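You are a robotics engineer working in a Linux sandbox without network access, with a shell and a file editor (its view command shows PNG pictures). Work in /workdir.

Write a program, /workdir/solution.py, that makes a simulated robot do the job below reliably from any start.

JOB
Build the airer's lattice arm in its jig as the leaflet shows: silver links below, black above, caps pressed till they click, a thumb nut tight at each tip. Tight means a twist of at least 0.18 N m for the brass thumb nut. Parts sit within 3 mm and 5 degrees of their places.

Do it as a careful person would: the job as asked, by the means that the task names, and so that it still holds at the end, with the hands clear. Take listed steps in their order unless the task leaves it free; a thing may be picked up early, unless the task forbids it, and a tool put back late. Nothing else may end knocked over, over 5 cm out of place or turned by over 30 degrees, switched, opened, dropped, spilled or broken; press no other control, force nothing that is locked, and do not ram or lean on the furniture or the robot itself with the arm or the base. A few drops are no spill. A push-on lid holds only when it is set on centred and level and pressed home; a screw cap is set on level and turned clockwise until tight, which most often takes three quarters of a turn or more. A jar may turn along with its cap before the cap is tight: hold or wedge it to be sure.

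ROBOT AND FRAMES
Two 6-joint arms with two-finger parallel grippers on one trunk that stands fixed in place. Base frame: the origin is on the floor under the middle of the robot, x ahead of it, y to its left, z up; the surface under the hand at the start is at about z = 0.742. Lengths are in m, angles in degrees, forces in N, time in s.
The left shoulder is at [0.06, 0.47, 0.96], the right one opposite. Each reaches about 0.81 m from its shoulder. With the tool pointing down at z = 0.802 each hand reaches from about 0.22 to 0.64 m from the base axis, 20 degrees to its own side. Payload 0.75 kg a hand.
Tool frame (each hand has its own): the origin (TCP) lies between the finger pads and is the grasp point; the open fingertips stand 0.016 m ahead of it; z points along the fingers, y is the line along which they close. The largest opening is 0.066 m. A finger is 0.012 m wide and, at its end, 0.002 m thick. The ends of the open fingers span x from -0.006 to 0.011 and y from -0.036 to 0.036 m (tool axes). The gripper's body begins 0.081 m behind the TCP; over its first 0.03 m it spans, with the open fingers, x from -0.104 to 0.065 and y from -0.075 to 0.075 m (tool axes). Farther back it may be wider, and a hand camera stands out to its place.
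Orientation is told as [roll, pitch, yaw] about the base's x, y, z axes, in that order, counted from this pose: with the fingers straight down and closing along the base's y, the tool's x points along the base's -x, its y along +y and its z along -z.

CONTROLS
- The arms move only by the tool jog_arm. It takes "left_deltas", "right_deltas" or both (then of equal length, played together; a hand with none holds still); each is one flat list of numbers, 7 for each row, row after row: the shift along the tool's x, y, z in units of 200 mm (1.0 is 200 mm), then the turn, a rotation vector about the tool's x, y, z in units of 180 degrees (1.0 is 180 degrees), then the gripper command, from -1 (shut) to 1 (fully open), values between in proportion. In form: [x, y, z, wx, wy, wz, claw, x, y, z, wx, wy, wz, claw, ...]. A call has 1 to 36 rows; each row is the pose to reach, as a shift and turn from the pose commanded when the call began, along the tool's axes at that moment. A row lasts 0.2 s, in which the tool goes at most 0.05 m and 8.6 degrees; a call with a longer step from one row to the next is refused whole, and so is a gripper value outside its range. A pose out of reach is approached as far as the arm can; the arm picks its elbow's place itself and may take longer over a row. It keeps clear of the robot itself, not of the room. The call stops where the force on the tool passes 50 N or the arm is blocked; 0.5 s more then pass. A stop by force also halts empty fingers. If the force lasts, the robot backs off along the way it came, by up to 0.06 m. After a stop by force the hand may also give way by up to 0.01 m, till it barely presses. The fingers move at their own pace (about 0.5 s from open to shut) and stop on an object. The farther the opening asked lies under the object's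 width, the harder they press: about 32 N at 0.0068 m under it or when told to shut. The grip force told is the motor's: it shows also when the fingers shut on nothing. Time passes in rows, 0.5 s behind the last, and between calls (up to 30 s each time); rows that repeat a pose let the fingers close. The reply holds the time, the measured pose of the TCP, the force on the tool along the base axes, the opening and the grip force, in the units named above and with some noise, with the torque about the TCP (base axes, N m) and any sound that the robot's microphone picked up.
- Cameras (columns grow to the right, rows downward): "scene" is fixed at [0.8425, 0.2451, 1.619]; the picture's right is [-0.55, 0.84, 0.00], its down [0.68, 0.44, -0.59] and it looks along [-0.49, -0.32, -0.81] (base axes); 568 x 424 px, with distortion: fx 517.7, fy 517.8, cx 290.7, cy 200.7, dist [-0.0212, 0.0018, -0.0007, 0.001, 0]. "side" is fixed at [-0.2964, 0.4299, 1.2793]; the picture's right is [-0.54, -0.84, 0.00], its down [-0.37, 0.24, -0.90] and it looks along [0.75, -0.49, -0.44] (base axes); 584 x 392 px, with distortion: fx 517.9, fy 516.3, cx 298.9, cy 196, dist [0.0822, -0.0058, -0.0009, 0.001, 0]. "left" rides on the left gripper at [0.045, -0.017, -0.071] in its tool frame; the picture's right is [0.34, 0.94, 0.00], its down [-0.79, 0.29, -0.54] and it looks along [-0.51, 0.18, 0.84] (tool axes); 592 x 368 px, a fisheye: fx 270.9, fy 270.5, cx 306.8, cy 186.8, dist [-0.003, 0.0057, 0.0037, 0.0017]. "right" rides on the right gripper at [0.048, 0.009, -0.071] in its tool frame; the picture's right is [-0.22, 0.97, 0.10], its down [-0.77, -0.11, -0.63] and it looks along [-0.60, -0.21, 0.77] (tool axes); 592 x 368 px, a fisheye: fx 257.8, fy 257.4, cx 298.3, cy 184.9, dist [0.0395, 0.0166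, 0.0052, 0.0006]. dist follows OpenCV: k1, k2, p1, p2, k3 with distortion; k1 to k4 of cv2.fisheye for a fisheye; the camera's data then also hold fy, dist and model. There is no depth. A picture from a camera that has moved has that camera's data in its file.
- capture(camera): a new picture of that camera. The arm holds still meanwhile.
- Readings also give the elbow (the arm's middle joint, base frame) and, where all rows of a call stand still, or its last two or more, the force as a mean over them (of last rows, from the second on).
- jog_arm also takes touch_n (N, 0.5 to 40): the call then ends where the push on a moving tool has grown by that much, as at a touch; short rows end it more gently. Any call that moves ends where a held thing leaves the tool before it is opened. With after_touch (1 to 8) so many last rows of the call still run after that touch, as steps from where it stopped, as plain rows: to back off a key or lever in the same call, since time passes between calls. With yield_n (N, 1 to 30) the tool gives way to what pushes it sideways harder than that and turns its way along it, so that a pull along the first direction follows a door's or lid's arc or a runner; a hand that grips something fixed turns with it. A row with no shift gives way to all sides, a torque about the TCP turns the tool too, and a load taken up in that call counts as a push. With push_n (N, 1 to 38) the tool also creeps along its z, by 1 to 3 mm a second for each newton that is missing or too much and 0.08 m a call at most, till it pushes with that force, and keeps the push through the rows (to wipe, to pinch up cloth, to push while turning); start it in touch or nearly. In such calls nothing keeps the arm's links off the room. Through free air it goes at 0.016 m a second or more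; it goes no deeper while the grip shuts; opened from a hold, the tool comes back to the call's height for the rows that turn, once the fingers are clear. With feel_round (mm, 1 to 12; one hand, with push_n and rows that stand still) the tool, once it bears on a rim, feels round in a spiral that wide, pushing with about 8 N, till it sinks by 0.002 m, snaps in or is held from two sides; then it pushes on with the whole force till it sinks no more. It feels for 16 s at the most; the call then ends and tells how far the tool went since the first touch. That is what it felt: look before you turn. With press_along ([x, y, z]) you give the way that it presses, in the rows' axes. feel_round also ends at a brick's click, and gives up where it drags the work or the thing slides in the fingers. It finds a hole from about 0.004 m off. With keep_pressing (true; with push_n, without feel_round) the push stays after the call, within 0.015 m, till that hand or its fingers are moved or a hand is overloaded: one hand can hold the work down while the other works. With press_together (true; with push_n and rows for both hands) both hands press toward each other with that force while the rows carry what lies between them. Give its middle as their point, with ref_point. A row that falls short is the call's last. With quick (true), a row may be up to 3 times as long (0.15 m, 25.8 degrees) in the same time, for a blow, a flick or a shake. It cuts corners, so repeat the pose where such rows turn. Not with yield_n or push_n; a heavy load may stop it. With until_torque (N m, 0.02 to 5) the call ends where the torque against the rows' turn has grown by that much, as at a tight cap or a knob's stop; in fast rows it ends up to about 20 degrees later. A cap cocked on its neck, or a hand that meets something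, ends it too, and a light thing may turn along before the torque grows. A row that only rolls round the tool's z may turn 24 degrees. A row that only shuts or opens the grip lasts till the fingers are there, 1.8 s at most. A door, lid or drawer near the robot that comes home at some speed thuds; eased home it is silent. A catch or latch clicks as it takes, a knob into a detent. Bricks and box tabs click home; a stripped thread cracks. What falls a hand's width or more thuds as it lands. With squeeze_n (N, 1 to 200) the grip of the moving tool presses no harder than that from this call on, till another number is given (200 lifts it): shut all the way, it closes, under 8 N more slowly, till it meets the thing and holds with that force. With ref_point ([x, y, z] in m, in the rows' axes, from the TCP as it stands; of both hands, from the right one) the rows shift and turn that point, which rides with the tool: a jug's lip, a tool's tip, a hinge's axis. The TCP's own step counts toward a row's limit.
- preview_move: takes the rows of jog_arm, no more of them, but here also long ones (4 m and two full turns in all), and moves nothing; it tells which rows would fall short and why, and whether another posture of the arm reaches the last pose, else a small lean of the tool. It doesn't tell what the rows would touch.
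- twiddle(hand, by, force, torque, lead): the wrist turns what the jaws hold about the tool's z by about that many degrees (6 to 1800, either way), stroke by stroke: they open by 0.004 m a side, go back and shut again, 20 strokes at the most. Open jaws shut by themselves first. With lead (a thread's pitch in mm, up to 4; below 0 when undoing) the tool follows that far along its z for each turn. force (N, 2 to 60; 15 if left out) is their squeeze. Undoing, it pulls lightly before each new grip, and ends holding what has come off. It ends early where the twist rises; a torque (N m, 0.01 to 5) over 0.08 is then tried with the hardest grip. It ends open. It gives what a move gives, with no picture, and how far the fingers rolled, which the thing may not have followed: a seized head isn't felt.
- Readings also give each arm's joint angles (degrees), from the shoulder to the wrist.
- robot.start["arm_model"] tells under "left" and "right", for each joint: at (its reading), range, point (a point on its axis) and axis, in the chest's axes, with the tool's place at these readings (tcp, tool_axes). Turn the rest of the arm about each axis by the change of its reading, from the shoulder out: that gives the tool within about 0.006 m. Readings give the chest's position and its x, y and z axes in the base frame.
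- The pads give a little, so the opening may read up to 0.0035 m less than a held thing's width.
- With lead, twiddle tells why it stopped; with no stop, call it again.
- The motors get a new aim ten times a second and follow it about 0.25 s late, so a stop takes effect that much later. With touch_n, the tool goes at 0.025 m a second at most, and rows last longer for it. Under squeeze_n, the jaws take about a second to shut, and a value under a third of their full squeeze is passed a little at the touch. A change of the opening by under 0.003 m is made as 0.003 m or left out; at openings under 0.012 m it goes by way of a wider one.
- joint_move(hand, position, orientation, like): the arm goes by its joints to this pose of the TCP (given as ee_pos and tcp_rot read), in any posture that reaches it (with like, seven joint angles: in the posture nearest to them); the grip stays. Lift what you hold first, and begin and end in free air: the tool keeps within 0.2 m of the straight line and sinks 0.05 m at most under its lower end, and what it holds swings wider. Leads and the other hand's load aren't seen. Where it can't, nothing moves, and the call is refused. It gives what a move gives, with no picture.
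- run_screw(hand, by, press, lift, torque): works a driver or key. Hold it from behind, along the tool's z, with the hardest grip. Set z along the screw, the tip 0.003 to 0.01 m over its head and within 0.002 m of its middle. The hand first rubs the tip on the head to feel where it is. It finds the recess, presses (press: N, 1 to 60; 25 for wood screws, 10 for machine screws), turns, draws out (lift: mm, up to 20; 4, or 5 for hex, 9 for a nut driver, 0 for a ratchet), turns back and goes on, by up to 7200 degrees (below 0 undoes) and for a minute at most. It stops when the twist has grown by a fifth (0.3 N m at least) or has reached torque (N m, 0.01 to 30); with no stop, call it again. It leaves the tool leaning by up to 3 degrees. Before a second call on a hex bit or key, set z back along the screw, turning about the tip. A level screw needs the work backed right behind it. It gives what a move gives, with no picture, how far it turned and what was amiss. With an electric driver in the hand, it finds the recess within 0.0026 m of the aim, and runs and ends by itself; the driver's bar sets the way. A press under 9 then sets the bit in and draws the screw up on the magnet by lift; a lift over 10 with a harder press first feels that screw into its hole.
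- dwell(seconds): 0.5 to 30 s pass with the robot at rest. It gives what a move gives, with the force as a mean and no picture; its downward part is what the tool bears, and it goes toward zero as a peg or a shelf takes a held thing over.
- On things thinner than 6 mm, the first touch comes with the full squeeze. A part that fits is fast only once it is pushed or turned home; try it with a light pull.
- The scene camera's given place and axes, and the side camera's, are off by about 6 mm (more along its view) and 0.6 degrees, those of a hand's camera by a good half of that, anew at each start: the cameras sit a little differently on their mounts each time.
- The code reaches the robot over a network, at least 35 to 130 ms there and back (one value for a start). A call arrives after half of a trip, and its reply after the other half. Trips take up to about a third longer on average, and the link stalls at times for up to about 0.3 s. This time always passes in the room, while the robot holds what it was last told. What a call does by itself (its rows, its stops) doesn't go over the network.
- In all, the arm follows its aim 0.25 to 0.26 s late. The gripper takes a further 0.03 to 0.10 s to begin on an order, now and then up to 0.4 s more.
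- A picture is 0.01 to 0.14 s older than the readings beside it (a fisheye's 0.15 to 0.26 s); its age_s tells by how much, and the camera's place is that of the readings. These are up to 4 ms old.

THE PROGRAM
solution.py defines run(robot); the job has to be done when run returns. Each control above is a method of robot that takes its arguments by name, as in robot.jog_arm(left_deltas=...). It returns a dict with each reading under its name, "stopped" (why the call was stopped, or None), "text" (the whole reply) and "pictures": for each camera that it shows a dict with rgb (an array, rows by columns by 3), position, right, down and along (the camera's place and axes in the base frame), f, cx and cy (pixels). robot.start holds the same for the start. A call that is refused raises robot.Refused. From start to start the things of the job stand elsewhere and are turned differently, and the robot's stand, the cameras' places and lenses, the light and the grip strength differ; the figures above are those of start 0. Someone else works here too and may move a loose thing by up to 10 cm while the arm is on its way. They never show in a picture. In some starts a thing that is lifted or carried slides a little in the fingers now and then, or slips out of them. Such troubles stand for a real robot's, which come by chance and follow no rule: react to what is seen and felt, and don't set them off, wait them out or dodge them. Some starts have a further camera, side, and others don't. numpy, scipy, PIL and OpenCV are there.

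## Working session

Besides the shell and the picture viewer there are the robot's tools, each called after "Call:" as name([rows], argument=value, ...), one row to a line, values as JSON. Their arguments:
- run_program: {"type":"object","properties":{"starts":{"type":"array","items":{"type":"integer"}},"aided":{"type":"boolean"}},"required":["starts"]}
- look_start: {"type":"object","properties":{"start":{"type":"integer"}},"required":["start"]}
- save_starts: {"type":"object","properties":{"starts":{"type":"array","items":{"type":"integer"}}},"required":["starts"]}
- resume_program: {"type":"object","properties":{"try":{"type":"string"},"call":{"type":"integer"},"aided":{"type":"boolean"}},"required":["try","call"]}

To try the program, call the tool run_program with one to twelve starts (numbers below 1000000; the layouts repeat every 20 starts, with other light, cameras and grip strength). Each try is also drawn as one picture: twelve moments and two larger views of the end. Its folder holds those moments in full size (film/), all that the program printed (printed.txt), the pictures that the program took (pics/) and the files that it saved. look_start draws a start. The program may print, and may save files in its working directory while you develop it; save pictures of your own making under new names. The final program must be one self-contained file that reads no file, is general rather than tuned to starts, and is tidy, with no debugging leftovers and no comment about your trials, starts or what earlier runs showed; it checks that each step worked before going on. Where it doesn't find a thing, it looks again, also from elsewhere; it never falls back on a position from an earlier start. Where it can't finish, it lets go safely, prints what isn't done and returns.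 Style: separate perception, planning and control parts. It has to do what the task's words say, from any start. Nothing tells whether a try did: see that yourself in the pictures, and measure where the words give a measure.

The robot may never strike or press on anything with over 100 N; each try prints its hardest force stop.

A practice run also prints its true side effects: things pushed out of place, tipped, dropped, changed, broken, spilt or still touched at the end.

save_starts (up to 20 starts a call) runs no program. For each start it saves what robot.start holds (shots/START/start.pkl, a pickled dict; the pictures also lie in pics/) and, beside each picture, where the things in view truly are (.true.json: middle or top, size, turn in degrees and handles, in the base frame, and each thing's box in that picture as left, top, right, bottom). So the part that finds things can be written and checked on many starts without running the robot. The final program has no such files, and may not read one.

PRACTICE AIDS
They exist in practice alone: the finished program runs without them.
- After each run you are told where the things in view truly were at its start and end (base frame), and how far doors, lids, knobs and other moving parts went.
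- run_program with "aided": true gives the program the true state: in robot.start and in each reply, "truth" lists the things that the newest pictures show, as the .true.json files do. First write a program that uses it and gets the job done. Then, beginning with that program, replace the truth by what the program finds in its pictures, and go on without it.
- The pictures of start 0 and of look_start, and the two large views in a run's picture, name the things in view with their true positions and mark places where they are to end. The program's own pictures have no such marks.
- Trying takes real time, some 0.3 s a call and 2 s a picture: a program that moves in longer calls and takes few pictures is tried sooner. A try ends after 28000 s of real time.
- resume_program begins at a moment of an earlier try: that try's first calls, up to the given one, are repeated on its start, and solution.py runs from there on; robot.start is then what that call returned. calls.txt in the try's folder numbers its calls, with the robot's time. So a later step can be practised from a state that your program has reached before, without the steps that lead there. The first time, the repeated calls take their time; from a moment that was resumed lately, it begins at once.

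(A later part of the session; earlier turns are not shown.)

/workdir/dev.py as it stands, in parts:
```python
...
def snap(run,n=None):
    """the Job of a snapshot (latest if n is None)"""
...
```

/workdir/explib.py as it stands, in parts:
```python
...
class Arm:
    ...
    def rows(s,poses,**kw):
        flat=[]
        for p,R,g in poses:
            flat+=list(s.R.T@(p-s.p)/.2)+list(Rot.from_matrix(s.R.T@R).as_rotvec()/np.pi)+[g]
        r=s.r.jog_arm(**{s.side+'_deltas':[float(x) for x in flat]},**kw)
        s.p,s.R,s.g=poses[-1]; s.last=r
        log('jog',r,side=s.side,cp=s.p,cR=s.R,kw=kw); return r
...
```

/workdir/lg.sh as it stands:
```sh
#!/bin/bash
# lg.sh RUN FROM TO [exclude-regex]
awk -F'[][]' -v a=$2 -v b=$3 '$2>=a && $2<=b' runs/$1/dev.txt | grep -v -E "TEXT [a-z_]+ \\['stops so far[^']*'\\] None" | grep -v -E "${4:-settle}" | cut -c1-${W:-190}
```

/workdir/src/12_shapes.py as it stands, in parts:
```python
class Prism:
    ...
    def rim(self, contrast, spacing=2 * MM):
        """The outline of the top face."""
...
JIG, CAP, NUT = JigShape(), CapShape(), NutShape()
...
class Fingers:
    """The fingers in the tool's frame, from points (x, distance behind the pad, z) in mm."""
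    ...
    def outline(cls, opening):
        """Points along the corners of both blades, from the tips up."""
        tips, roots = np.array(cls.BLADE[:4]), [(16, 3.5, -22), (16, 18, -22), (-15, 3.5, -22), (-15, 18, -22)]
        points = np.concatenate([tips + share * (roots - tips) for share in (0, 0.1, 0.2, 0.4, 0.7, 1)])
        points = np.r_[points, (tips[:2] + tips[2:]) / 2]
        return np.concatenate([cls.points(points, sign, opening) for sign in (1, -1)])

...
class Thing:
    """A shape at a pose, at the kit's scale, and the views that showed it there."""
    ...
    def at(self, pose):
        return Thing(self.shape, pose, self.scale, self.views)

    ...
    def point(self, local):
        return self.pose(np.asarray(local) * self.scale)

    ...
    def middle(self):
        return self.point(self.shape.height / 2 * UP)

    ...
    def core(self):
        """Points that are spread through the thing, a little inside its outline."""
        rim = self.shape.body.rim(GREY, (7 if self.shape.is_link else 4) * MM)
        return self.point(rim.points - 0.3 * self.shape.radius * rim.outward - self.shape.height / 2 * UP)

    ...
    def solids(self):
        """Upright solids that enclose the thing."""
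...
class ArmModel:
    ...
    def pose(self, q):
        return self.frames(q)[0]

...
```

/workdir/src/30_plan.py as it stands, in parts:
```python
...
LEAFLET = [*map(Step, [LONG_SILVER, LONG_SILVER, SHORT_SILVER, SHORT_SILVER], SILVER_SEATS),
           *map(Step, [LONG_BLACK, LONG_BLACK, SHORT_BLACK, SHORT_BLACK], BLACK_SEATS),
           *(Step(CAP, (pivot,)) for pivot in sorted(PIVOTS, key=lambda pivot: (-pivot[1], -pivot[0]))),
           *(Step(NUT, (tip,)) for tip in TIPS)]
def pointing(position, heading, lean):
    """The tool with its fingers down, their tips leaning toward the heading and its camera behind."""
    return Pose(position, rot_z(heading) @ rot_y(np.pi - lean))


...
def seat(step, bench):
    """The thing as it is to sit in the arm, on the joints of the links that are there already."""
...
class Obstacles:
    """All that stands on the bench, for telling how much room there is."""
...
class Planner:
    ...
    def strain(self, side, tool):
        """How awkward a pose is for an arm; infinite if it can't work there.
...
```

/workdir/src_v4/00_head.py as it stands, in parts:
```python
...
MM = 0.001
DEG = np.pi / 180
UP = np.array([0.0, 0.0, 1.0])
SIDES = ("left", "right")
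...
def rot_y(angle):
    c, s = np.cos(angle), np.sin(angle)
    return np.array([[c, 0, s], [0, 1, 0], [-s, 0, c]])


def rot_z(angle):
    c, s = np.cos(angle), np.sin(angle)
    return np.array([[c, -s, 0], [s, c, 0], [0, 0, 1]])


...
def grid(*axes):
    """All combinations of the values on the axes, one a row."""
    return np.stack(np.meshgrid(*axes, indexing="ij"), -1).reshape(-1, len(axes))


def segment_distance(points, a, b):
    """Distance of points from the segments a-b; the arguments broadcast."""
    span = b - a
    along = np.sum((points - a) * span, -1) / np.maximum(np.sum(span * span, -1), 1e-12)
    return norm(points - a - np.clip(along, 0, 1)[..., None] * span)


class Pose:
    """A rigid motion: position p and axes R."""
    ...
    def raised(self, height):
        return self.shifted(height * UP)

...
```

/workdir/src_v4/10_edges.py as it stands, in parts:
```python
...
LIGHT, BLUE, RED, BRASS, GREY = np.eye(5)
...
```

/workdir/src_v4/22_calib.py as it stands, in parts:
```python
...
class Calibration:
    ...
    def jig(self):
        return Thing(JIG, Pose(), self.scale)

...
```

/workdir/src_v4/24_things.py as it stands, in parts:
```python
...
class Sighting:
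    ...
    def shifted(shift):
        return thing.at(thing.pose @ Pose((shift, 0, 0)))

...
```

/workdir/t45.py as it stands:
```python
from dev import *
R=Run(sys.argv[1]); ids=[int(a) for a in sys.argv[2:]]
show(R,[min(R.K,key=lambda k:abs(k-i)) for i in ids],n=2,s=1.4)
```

Call:
resume_program(try="023_start40", call=402, aided=false)

```text
start 40: the program ran to its end; ended at 1264 s after 284 calls; force stops 0; side effects: none; picture: runs/026_start40/film.png
truly, at the start (base frame, m): long silver link middle [0.459, 0.272, 0.773], turned 99.0 degrees; long silver link middle [0.427, 0.278, 0.773], turned 100.0 degrees; short silver link middle [0.371, 0.269, 0.775], turned 57.0 degrees; short silver link middle [0.318, 0.275, 0.775], turned -93.0 degrees; long black link middle [0.49, -0.329, 0.769], turned 99.0 degrees; long black link middle [0.442, -0.324, 0.769], turned 92.0 degrees; short black link middle [0.396, -0.327, 0.769], turned -69.0 degrees; short black link middle [0.346, -0.328, 0.769], turned -104.0 degrees; red pivot cap middle [0.305, 0.079, 0.759], turned -165.0 degrees; red pivot cap middle [0.272, -0.043, 0.748], turned 62.0 degrees; red pivot cap middle [0.309, -0.051, 0.759], turned -50.0 degrees; red pivot cap middle [0.323, -0.123, 0.759], turned -29.0 degrees; red pivot cap middle [0.342, 0.038, 0.759], turned 68.0 degrees; red pivot cap middle [0.366, 0.013, 0.759], turned 56.0 degrees; brass thumb nut middle [0.29, 0.167, 0.759], turned 177.0 degrees; red pivot cap middle [0.344, -0.063, 0.759], turned -175.0 degrees
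truly, at the end (base frame, m): long silver link middle [0.459, -0.083, 0.78], turned 132.0 degrees; long silver link middle [0.455, 0.031, 0.78], turned 132.0 degrees; short silver link middle [0.476, 0.117, 0.781], turned -48.0 degrees; short silver link middle [0.439, -0.17, 0.781], turned 132.0 degrees; long black link middle [0.46, -0.083, 0.78], turned 52.0 degrees; long black link middle [0.455, 0.031, 0.78], turned 52.0 degrees; short black link middle [0.428, 0.116, 0.78], turned -127.0 degrees; short black link middle [0.487, -0.167, 0.78], turned -128.0 degrees; red pivot cap middle [0.475, 0.086, 0.767], turned 180.0 degrees; red pivot cap middle [0.45, -0.027, 0.767], turned -63.0 degrees; red pivot cap middle [0.362, -0.033, 0.759], turned -108.0 degrees; red pivot cap middle [0.351, -0.121, 0.76], turned -110.0 degrees; red pivot cap middle [0.377, 0.064, 0.759], turned 7.0 degrees; red pivot cap middle [0.376, 0.014, 0.76], turned 91.0 degrees; brass thumb nut middle [0.391, 0.15, 0.767], turned -168.0 degrees; red pivot cap middle [0.413, -0.075, 0.767], turned 171.0 degrees
```

```bash
cd /workdir; ./lg.sh 026_start40 0 900 'settle|look|sink|track|shut|confirm' | cut -c1-220
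```

```text
[22] DROPPED cap (23.8 112.1 67.4 y105.2 t169.9)
[39] DROPPED cap (-76.9 90.8 67.6 y60.1 t179.8)
[64] DROPPED cap (-65.6 44.9 67.4 y134.9 t170.2)
[83] DROPPED cap (-7.7 -3.3 66.6 y-135.1 t159.8)
[100] DROPPED cap (-70.7 -3.5 67.5 y-135.2 t175.1)
[116] DROPPED cap (-42.5 -46.0 67.5 y-135.0 t174.7)
[137] DROPPED cap (3.4 -98.9 67.5 y-134.9 t174.9)
[155] DROPPED cap (-73.6 -105.0 67.6 y-134.8 t179.8)
[173] DROPPED thumb nut (-60.5 179.8 67.6 y134.9 t179.8)
[192] DROPPED thumb nut (-22.9 -170.3 67.6 y-150.3 t179.9)
[194] follow cap (-76.0 96.0 -6.3 y0.0 t0.0) 0.55
[202] identify cap [(80, 0.71, '(-75.6 93.3 -7.2 y-3.1 t2.2)'), (80, 0.71, '(-75.6 93.3 -7.2 y-3.1 t2.2)'), (82, 0.71, '(-75.9 93.4 -7.0 y-3.1 t0.0)')]
[202]   colour 0.86 (-75.9 93.4 -7.0 y-3.1 t0.0)
[202] follow cap (-80.0 46.0 -6.3 y0.0 t0.0) 0.54
[210] identify cap [(47, 0.38, '(-79.4 42.4 -4.6 y-5.2 t11.3)'), (99, 0.8, '(-72.7 43.3 -0.3 y134.4 t83.7)'), (38, 0.32, '(-78.7 42.9 -6.1 y134.4 t0.0)')]
[210]   colour 0.8 (-85.0 43.6 1.0 y-45.6 t96.3)
[210] follow cap (-46.0 -44.0 -6.3 y0.0 t0.0) 0.54
[217] identify cap [(129, 0.97, '(-45.3 -47.8 1.4 y-6.0 t1.4)'), (129, 0.97, '(-45.3 -47.8 1.4 y-6.0 t1.4)'), (126, 0.95, '(-45.4 -47.7 1.3 y-6.0 t0.0)')]
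[217]   colour 0.98 (-45.4 -47.7 1.3 y-6.0 t0.0)
[217] follow cap (2.0 -102.0 -6.3 y0.0 t0.0) 0.4
[224] identify cap [(109, 0.97, '(1.8 -101.0 1.0 y3.2 t2.4)'), (109, 0.97, '(1.8 -101.0 1.0 y3.2 t2.4)'), (108, 0.98, '(1.7 -101.3 0.9 y3.2 t0.0)')]
[224]   colour 0.84 (1.7 -101.3 0.9 y3.2 t0.0)
[224] follow cap (-96.0 -2.0 -6.3 y0.0 t0.0) 0.38
[231] identify cap [(109, 0.84, '(-94.0 -5.1 -4.6 y2.4 t7.4)'), (109, 0.84, '(-94.0 -5.1 -4.6 y2.4 t7.4)'), (94, 0.73, '(-95.1 -4.1 -5.4 y2.4 t0.0)')]
[231]   colour 0.66 (-95.1 -4.1 6.9 y-177.6 t180.0)
[231] follow thumb nut (-26.0 -170.0 -6.3 y0.0 t0.0) 0.56
[238] identify thumb nut [(132, 0.97, '(-28.1 -171.8 1.4 y-3.4 t1.4)'), (133, 0.97, '(-28.0 -171.7 1.4 y-122.9 t2.0)'), (128, 0.93, '(-28.1 -171.9 1.3 y-122.9 t0.0)')]
[238]   colour 0.99 (-28.1 -171.9 1.3 y-122.9 t0.0)
[240] follow cap (-110.0 -92.0 -6.3 y0.0 t0.0) 0.56
[248] identify cap [(73, 0.57, '(-109.8 -92.4 -4.9 y-0.3 t6.4)'), (101, 0.81, '(-104.1 -95.0 1.5 y-56.9 t92.2)'), (63, 0.5, '(-109.7 -91.6 -5.3 y-56.9 t0.0)')]
[248]   colour 0.8 (-114.7 -88.8 1.1 y123.1 t87.8)
[251] follow cap (-8.0 -2.0 -6.3 y0.0 t0.0) 0.6
[259] identify cap [(114, 0.97, '(-6.4 -0.6 1.1 y-0.6 t2.1)'), (114, 0.97, '(-6.4 -0.6 1.1 y-0.6 t2.1)'), (116, 0.99, '(-6.4 -0.8 0.9 y-0.6 t0.0)')]
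[259]   colour 0.99 (-6.4 -0.8 0.9 y-0.6 t0.0)
[265] follow cap (26.0 116.0 -6.3 y0.0 t0.0) 0.49
[272] identify cap [(115, 1.0, '(23.1 112.4 0.9 y-5.4 t2.1)'), (115, 1.0, '(23.1 112.4 0.9 y-5.4 t2.1)'), (111, 0.99, '(22.9 112.5 0.8 y-5.4 t0.0)')]
[272]   colour 0.96 (22.9 112.5 0.8 y-5.4 t0.0)
[272] follow thumb nut (-54.0 192.0 -6.3 y0.0 t0.0) 0.5
[279] identify thumb nut [(128, 1.0, '(-59.2 179.7 1.2 y5.9 t0.0)'), (130, 1.0, '(-59.2 179.6 1.2 y126.2 t0.4)'), (130, 1.0, '(-59.2 179.7 1.2 y126.2 t0.0)')]
[279]   colour 1.0 (-59.2 179.7 1.2 y126.2 t0.0)
[279] LOOSE cap (-75.9 93.4 -7.0 y-3.1 t0.0) [-75.88  93.43  -0.81]
[279] LOOSE cap (-85.0 43.6 1.0 y-45.6 t96.3) [-78.84  43.46   0.33]
[279] LOOSE cap (-45.4 -47.7 1.3 y-6.0 t0.0) [-45.39 -47.74   7.46]
[279] LOOSE cap (1.7 -101.3 0.9 y3.2 t0.0) [   1.69 -101.26    7.02]
[279] LOOSE cap (-95.1 -4.1 6.9 y-177.6 t180.0) [-95.07  -4.14   0.77]
[279] LOOSE thumb nut (-28.1 -171.9 1.3 y-122.9 t0.0) [ -28.07 -171.93    7.24]
[279] LOOSE cap (-114.7 -88.8 1.1 y123.1 t87.8) [-109.38  -91.88    1.3 ]
[279] LOOSE cap (-6.4 -0.8 0.9 y-0.6 t0.0) [-6.39 -0.8   7.05]
[279] LOOSE cap (22.9 112.5 0.8 y-5.4 t0.0) [ 22.95 112.47   6.95]
[279] LOOSE thumb nut (-59.2 179.7 1.2 y126.2 t0.0) [-59.22 179.67   7.07]
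[279] SNAP 8
[284] cpu 22.946249232
```

```bash
cd /workdir && python t45.py 026_start40 227 229 231 208 246 202
```

```text
(no output)
```

View /workdir/v/a.png

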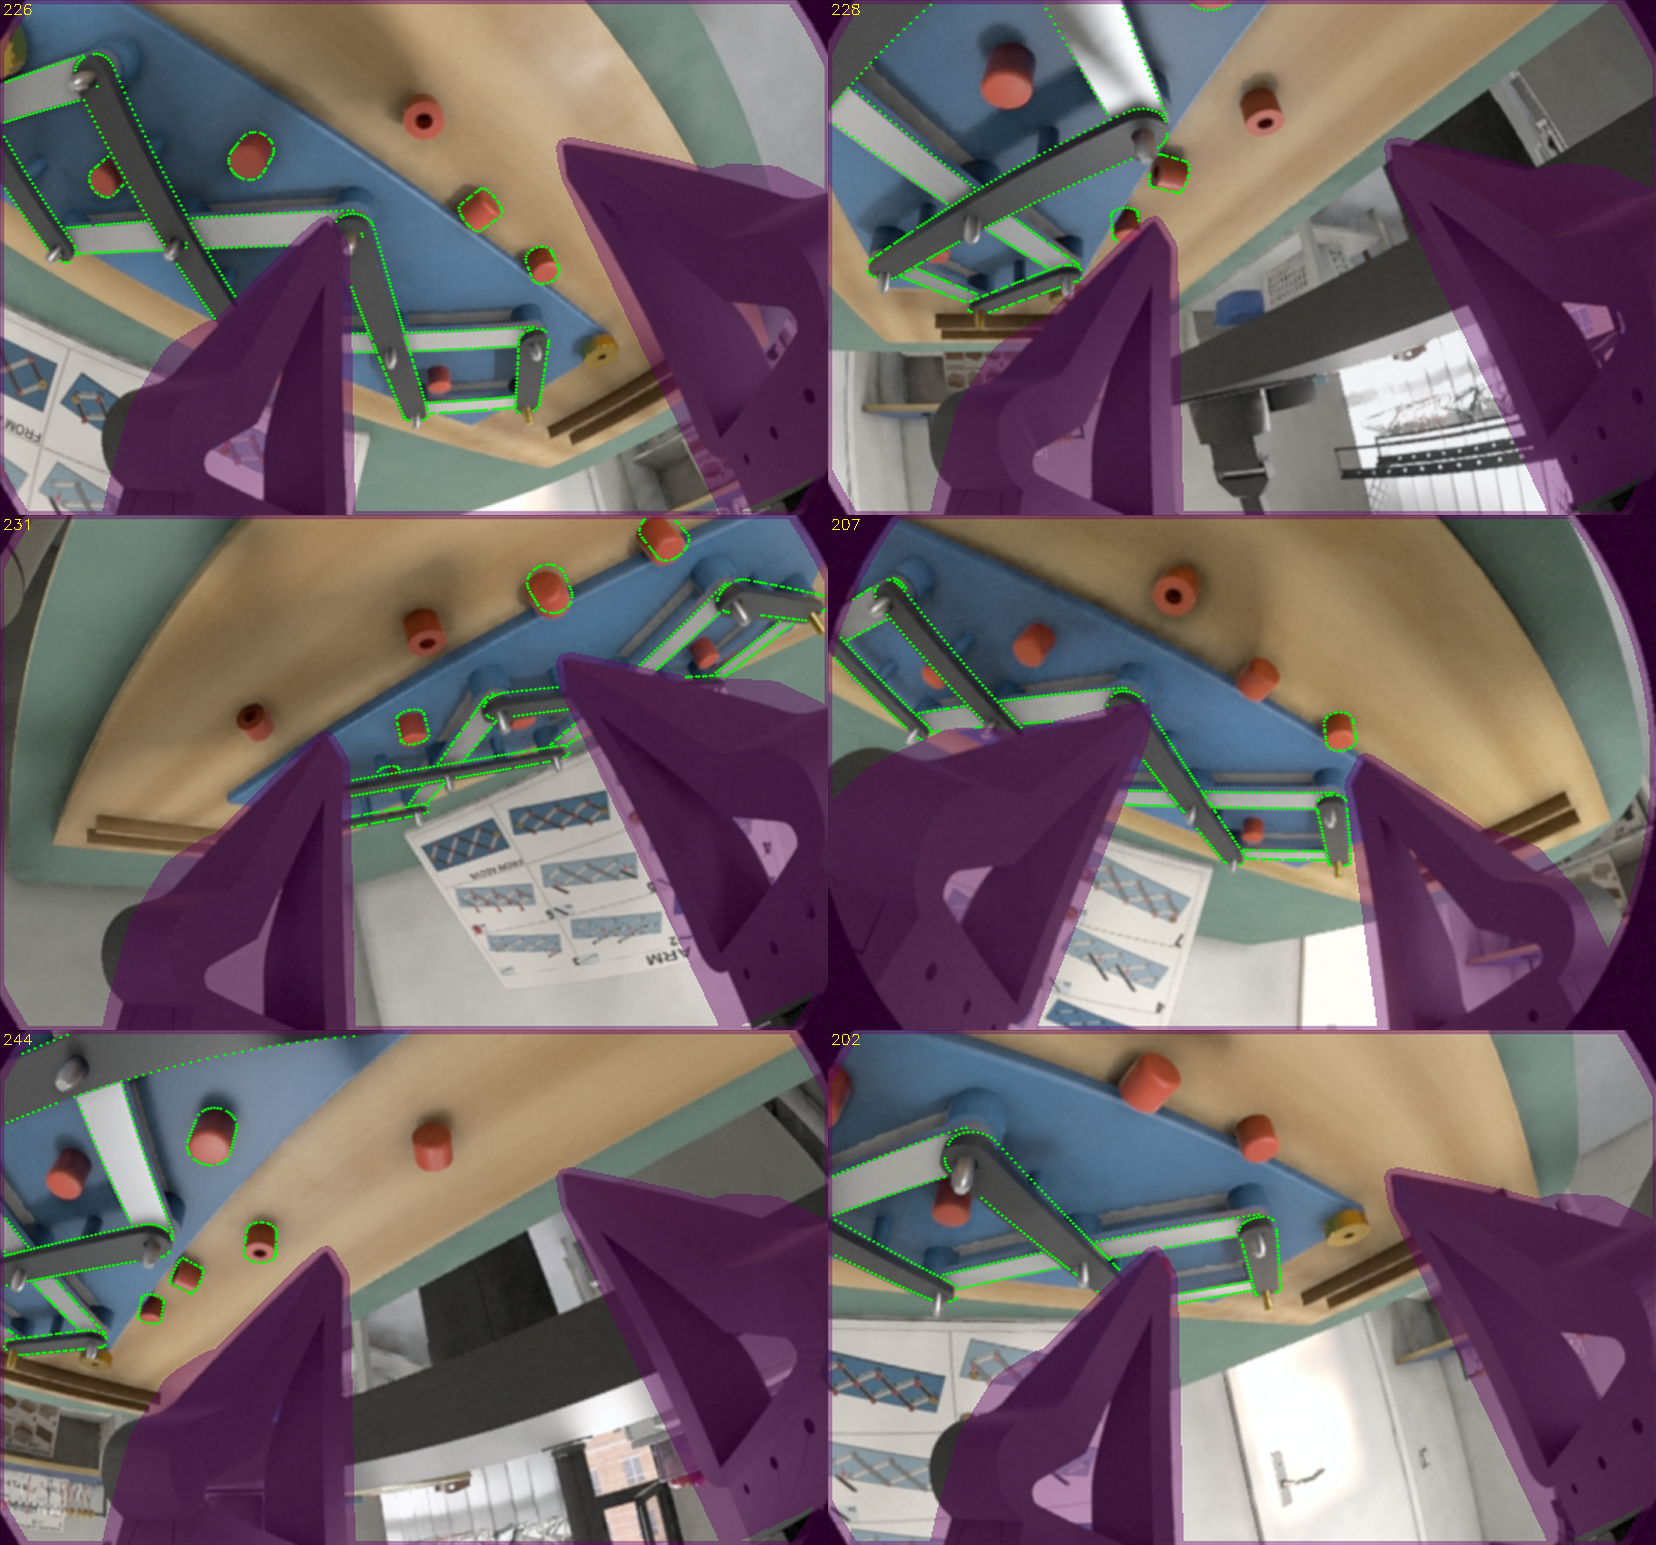

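```bash
cd /workdir && cat dev.py | head -60; cat t22.py; nproc
```

```text
import glob,pickle,sys,json,os
for _f in sorted(glob.glob('/workdir/src/*.py')): exec(compile(open(_f).read(),_f,'exec'))
np.set_printoptions(precision=2,legacy='1.25',suppress=True,linewidth=200)
def start(i): return pickle.load(open(f'/workdir/shots/{i}/start.pkl','rb'))
def truth(i):
    T={}
    for f in glob.glob(f'/workdir/shots/{i}/pics/*.true.json'):
        for t in json.load(open(f))['things']: T[(t['name'],tuple(t['centre']))]=t
    return list(T.values())
def readpose(r,side): return Pose(r[side+'_ee_pos'],Rotation.from_euler('xyz',r[side+'_tcp_rot'],degrees=True).as_matrix()@np.diag([-1.,1,-1]))
def draw(pic,edges_list,s=2,box=None,g=.7,agrees=None):
    im=(255*(np.clip(pic.rgb[:,:,::-1],0,255)/255.)**g).astype(np.uint8)
    im[pic.usable==0]=im[pic.usable==0]*.6+np.array([40,0,40])
    x0,y0,x1,y1=[int(v) for v in (box if box is not None else (0,0,im.shape[1],im.shape[0]))]
    im=cv2.warpAffine(im,np.array([[s,0,(.5-x0)*s-.5],[0,s,(.5-y0)*s-.5]],float),(int((x1-x0)*s),int((y1-y0)*s)),flags=cv2.INTER_CUBIC)
    for k,e in enumerate(edges_list):
        uv=(pic.project(e.points if hasattr(e,'points') else e)-[x0,y0]+.5)*s-.5
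        for j,(u,v) in enumerate(uv):
            col=[(0,255,0),(0,255,255),(255,0,255),(255,255,0)][k%4]
            if agrees is not None and k==0 and not agrees[j]: col=(0,0,255)
            if abs(u)<5000 and abs(v)<5000: cv2.circle(im,(int(u*16),int(v*16)),14,col,-1,cv2.LINE_AA,4)
    return im
def mont(ims,n,out='/workdir/v/a.png'):
    ims=list(ims); h=max(i.shape[0] for i in ims); w=max(i.shape[1] for i in ims)
    ims=[np.pad(i,((0,h-i.shape[0]),(0,w-i.shape[1]),(0,0))) for i in ims]
    while len(ims)%n: ims.append(ims[0]*0)
    cv2.imwrite(out,np.vstack([np.hstack(ims[i:i+n]) for i in range(0,len(ims),n)]))
def load(run): return pickle.load(open(f'/workdir/runs/{run}/log.pkl','rb'))
def replay_views(run,upto=None):
    """calibration and views (dict call index -> view) of a logged run"""
    L=load(run); st=L[0][2]
    fixed=[View(p,p.told) for p in (Picture(st['pictures'][c]) for c in('scene','side') if c in st['pictures'])]
    cal=Calibration({s:ArmModel(s,st) for s in SIDES}); cal.rough_jig=find_jig(fixed,.757)
    C={s:HandCamera(s,st,cal) for s in SIDES}; items=[(s,s,st['pictures'][s],st) for s in SIDES]; last=st
    for i,(n,k,r) in enumerate(L[:upto]):
        if n=='capture':
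            if k['camera'] in SIDES: items.append((i,k['camera'],r['pictures'][k['camera']],last))
        elif 'left_ee_pos' in r: last=r
    V={}
    for rep in range(2):
        for i,s,d,r in (items[:14] if rep==0 else items):
            V[i]=C[s].view(d,cal.arms[s].read_joints(r),r[s+'_gripper_width'],()); V[i].side=s; V[i].saw=C[s].saw_jig
    return cal,V,L
def ortho(view,frame,x0,x1,y0,y1,z,cell=.001):
    xs=np.arange(x1,x0,-cell); ys=np.arange(y1,y0,-cell); P=frame(grid(xs,ys,[z]).reshape(len(xs),len(ys),3))
    px=view.pixels(P); im=sample(view.picture.rgb,px)*view.picture.shows(px)[...,None]
    return (255*(np.clip(im[:,:,::-1],0,255)/255.)**.7).astype(np.uint8).copy()
SV=(1,2,3,4,5,11,12,13,15,35)
def survey(i):
    cal,V,T=pickle.load(open(f'/workdir/sv/{i}.pkl','rb'))
    for v in V: v.picture.rgb=v.picture.rgb.astype(np.float32)
    return cal,V,T
def tthings(cal,T):
    out=[]
    for t in T:
        sh={'long silver link':LONG_SILVER,'short silver link':SHORT_SILVER,'long black link':LONG_BLACK,'short black link':SHORT_BLACK,'red pivot cap':CAP,'brass thumb nut':NUT}.get(t['name'])
        if sh: 
            th=Thing(sh,cal.base()@Pose(np.r_[t['centre'][:2],t['foot_top_z'][0]-sh.foot*cal.scale],rot_z(t['yaw']*DEG)),cal.scale); th.t=t; out.append(th)
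    return out
def commands(L,side):
from dev import *
import re,time
for run in sys.argv[1:]:
    n=min(int(f.split('snap')[1][:-4]) for f in glob.glob(f'runs/{run}/snap*.pkl')); J=snap(run,n); B,P=J.bench,J.planner; print('\n==',run,end=' '); t0=time.time()
    for st in LEAFLET:
        shape,c=st
        for k in range(4):
            goal=seat(st,B); m=P.next_move(goal,B); final=m.goal.sits_in(goal)
            print(f'{m.side[0]}{m.cost:.0f}'+'~'*(not final),end=' ')
            if m.cost>9 or m.start.pose.tilt>.3:
                a,b=m.start.pose@m.grip,m.goal.pose@m.grip
                hl=lambda t:(round(wrap(t.yaw+np.pi)/DEG),round(-np.arcsin(t.R[2,0])/DEG))
                print('\n   ',shape.name,c[0],'head,lean',hl(a),hl(b),ps(m.start.pose),'' if final else ps(m.goal.pose),'near',round(B.board.near*1e3),'strain',round(P.strain(m.side,a),1),'crowd',round(P.crowding(a,m.start,Obstacles(B.board,B.others(m.thing))),1))
            B.forget(m.thing); t=m.goal
            if final: B.fitted[st]=t; break
            if not shape.is_link and t.pose.tilt>.01:
                ax=unit(np.cross(UP,t.pose.R[:,2])); t=t.turned(rot(ax*((np.pi/2 if t.pose.tilt>.8 else 0)-t.pose.tilt))); t=t.at(t.pose.raised(B.board.level(t.middle)-t.bottom))
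            B.loose.append(t)
    print(round(time.time()-t0),'s')
2
```

```bash
cd /workdir && sed -n 60,200p dev.py | grep -n -A12 "def snap" ; cat > t55.py <<'E'
from dev import *
import time
J=snap('026_start40',279); B,P=J.bench,J.planner; s=B.board.jig.scale
B.loose=[]
for st in LEAFLET[8:12]: B.fitted[st]=seat(st,B)
O=Obstacles(B.board,B.things)
sol=B.board.rails+[x for t in [B.board.jig,*B.things] for x in t.solids()]; low=np.array([x.low for x in sol])
def room3(p):
    b=segment_distance(p[:,None,:2],O.a,O.b)-O.radius
    return np.max([b,p[:,None,2]-O.high,low-p[:,None,2]],0).min()
rng=np.random.default_rng(int(sys.argv[1]))
def surf(t):
    r=t.shape.body.rim(GREY,2*MM).points
    return t.point(np.concatenate([r-k*t.shape.height*UP for k in(0,.5,1)]))
def sample_thing(shape,tilt):
    p=np.array([rng.uniform(-.07,.055),rng.uniform(-.18,.18)]) if shape is CAP else np.array([rng.uniform(-.06,.03),rng.choice([-1,1])*rng.uniform(.1,.19)])
    for k in range(200):
        q=p+rng.normal(0,k*.3*MM,2)
        t=Thing(shape,Pose(R=rot_z(rng.uniform(0,6.28))@rot_y(tilt*DEG)),s)
        t=t.at(t.pose.shifted(np.r_[q-t.middle[:2],1.1*MM-t.bottom]))
        if room3(surf(t))>0 and O.room(t.middle[None])>shape.radius-rng.exponential(3*MM): return t
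res={}
for shape,tilt in((CAP,0),(CAP,90),(NUT,0)):
  R=[]
  for n in range(25):
    t=sample_thing(shape,tilt); rows=[]
    az=np.arctan2(*t.pose.R[1::-1,2])
    for h,lean in grid(az+np.arange(0,360,15)*DEG,P.SWINGS):
        tool0=pointing(t.middle,h,lean)@Pose(-Fingers.PAD)
        sl=abs(tool0.R[:,1]@t.pose.R[:,2])
        if .27<sl<.98 or min(P.strain(sd,tool0) for sd in SIDES)>12: continue
        for rise,play,slide in grid([0,3*MM],[10*MM,6*MM],[0,12*MM]):
            tool=tool0.raised(rise); pts=tool(Fingers.outline(t.width+play)); aside=-slide*rot_z(h)[:,0]
            room=min(O.room(pts+aside),room3(pts),room3(pts+aside/2),O.room(t.core()+aside)+MM) if slide else min(O.room(pts),O.room(t.core())+MM)
            rows.append((room*1e3,lean/DEG,sl>.9,rise>0,play<9*MM,slide>0))
    r=np.array(rows or [(-99,0,0,0,0,0)])
    def best(m): return r[m,0].max(initial=-99)
    e,ri,pl,sd=r[:,2:].T>0
    base=~e&~pl&~sd&((abs(r[:,1])<1)&~ri if shape is NUT else ~ri if tilt else True)
    R.append([best(base),best(~e&~pl&~sd),best(~pl&~sd),best(~sd),best(~pl),best(e|~e)])
  R=np.array(R); print(shape.name,tilt,'now, +lean/rise, +ends, +play, slide-noplay, all:',(R>1).mean(0),(R>-.5).mean(0))
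E
(python t55.py 1 & python t55.py 2; wait)
```

```text
35:def snap(run,n=None):
36-    """the Job of a snapshot (latest if n is None)"""
37-    ns=sorted(int(f.split('snap')[1][:-4]) for f in glob.glob(f'/workdir/runs/{run}/snap*.pkl')); n=max(k for k in ns if n is None or k<=n)
38-    class U(pickle.Unpickler):
39-        def persistent_load(s,k):
40-            if isinstance(k,tuple): return np.load(f'/workdir/runs/{run}/big{k[1]}.npz')['a'].astype(k[2])
41-            return None if k in('robot','refused') else globals()[k]
42-    return U(open(f'/workdir/runs/{run}/snap{n}.pkl','rb')).load()
cap 0 now, +lean/rise, +ends, +play, slide-noplay, all: [0.4 0.4 0.4 0.4 0.6 0.6] [0.48 0.48 0.48 0.48 0.8  0.88]
cap 90 now, +lean/rise, +ends, +play, slide-noplay, all: [0.2  0.2  0.28 0.32 0.48 0.52] [0.2  0.2  0.32 0.32 0.72 0.76]
thumb nut 0 now, +lean/rise, +ends, +play, slide-noplay, all: [0.52 0.64 0.64 0.64 0.68 0.72] [0.6  0.68 0.68 0.76 0.88 0.88]
cap 0 now, +lean/rise, +ends, +play, slide-noplay, all: [0.4  0.4  0.4  0.4  0.6  0.64] [0.48 0.48 0.48 0.52 0.88 0.92]
cap 90 now, +lean/rise, +ends, +play, slide-noplay, all: [0.56 0.56 0.6  0.6  0.64 0.68] [0.6  0.6  0.6  0.6  0.72 0.72]
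thumb nut 0 now, +lean/rise, +ends, +play, slide-noplay, all: [0.56 0.6  0.6  0.6  0.76 0.76] [0.56 0.72 0.72 0.72 0.84 0.88]
```

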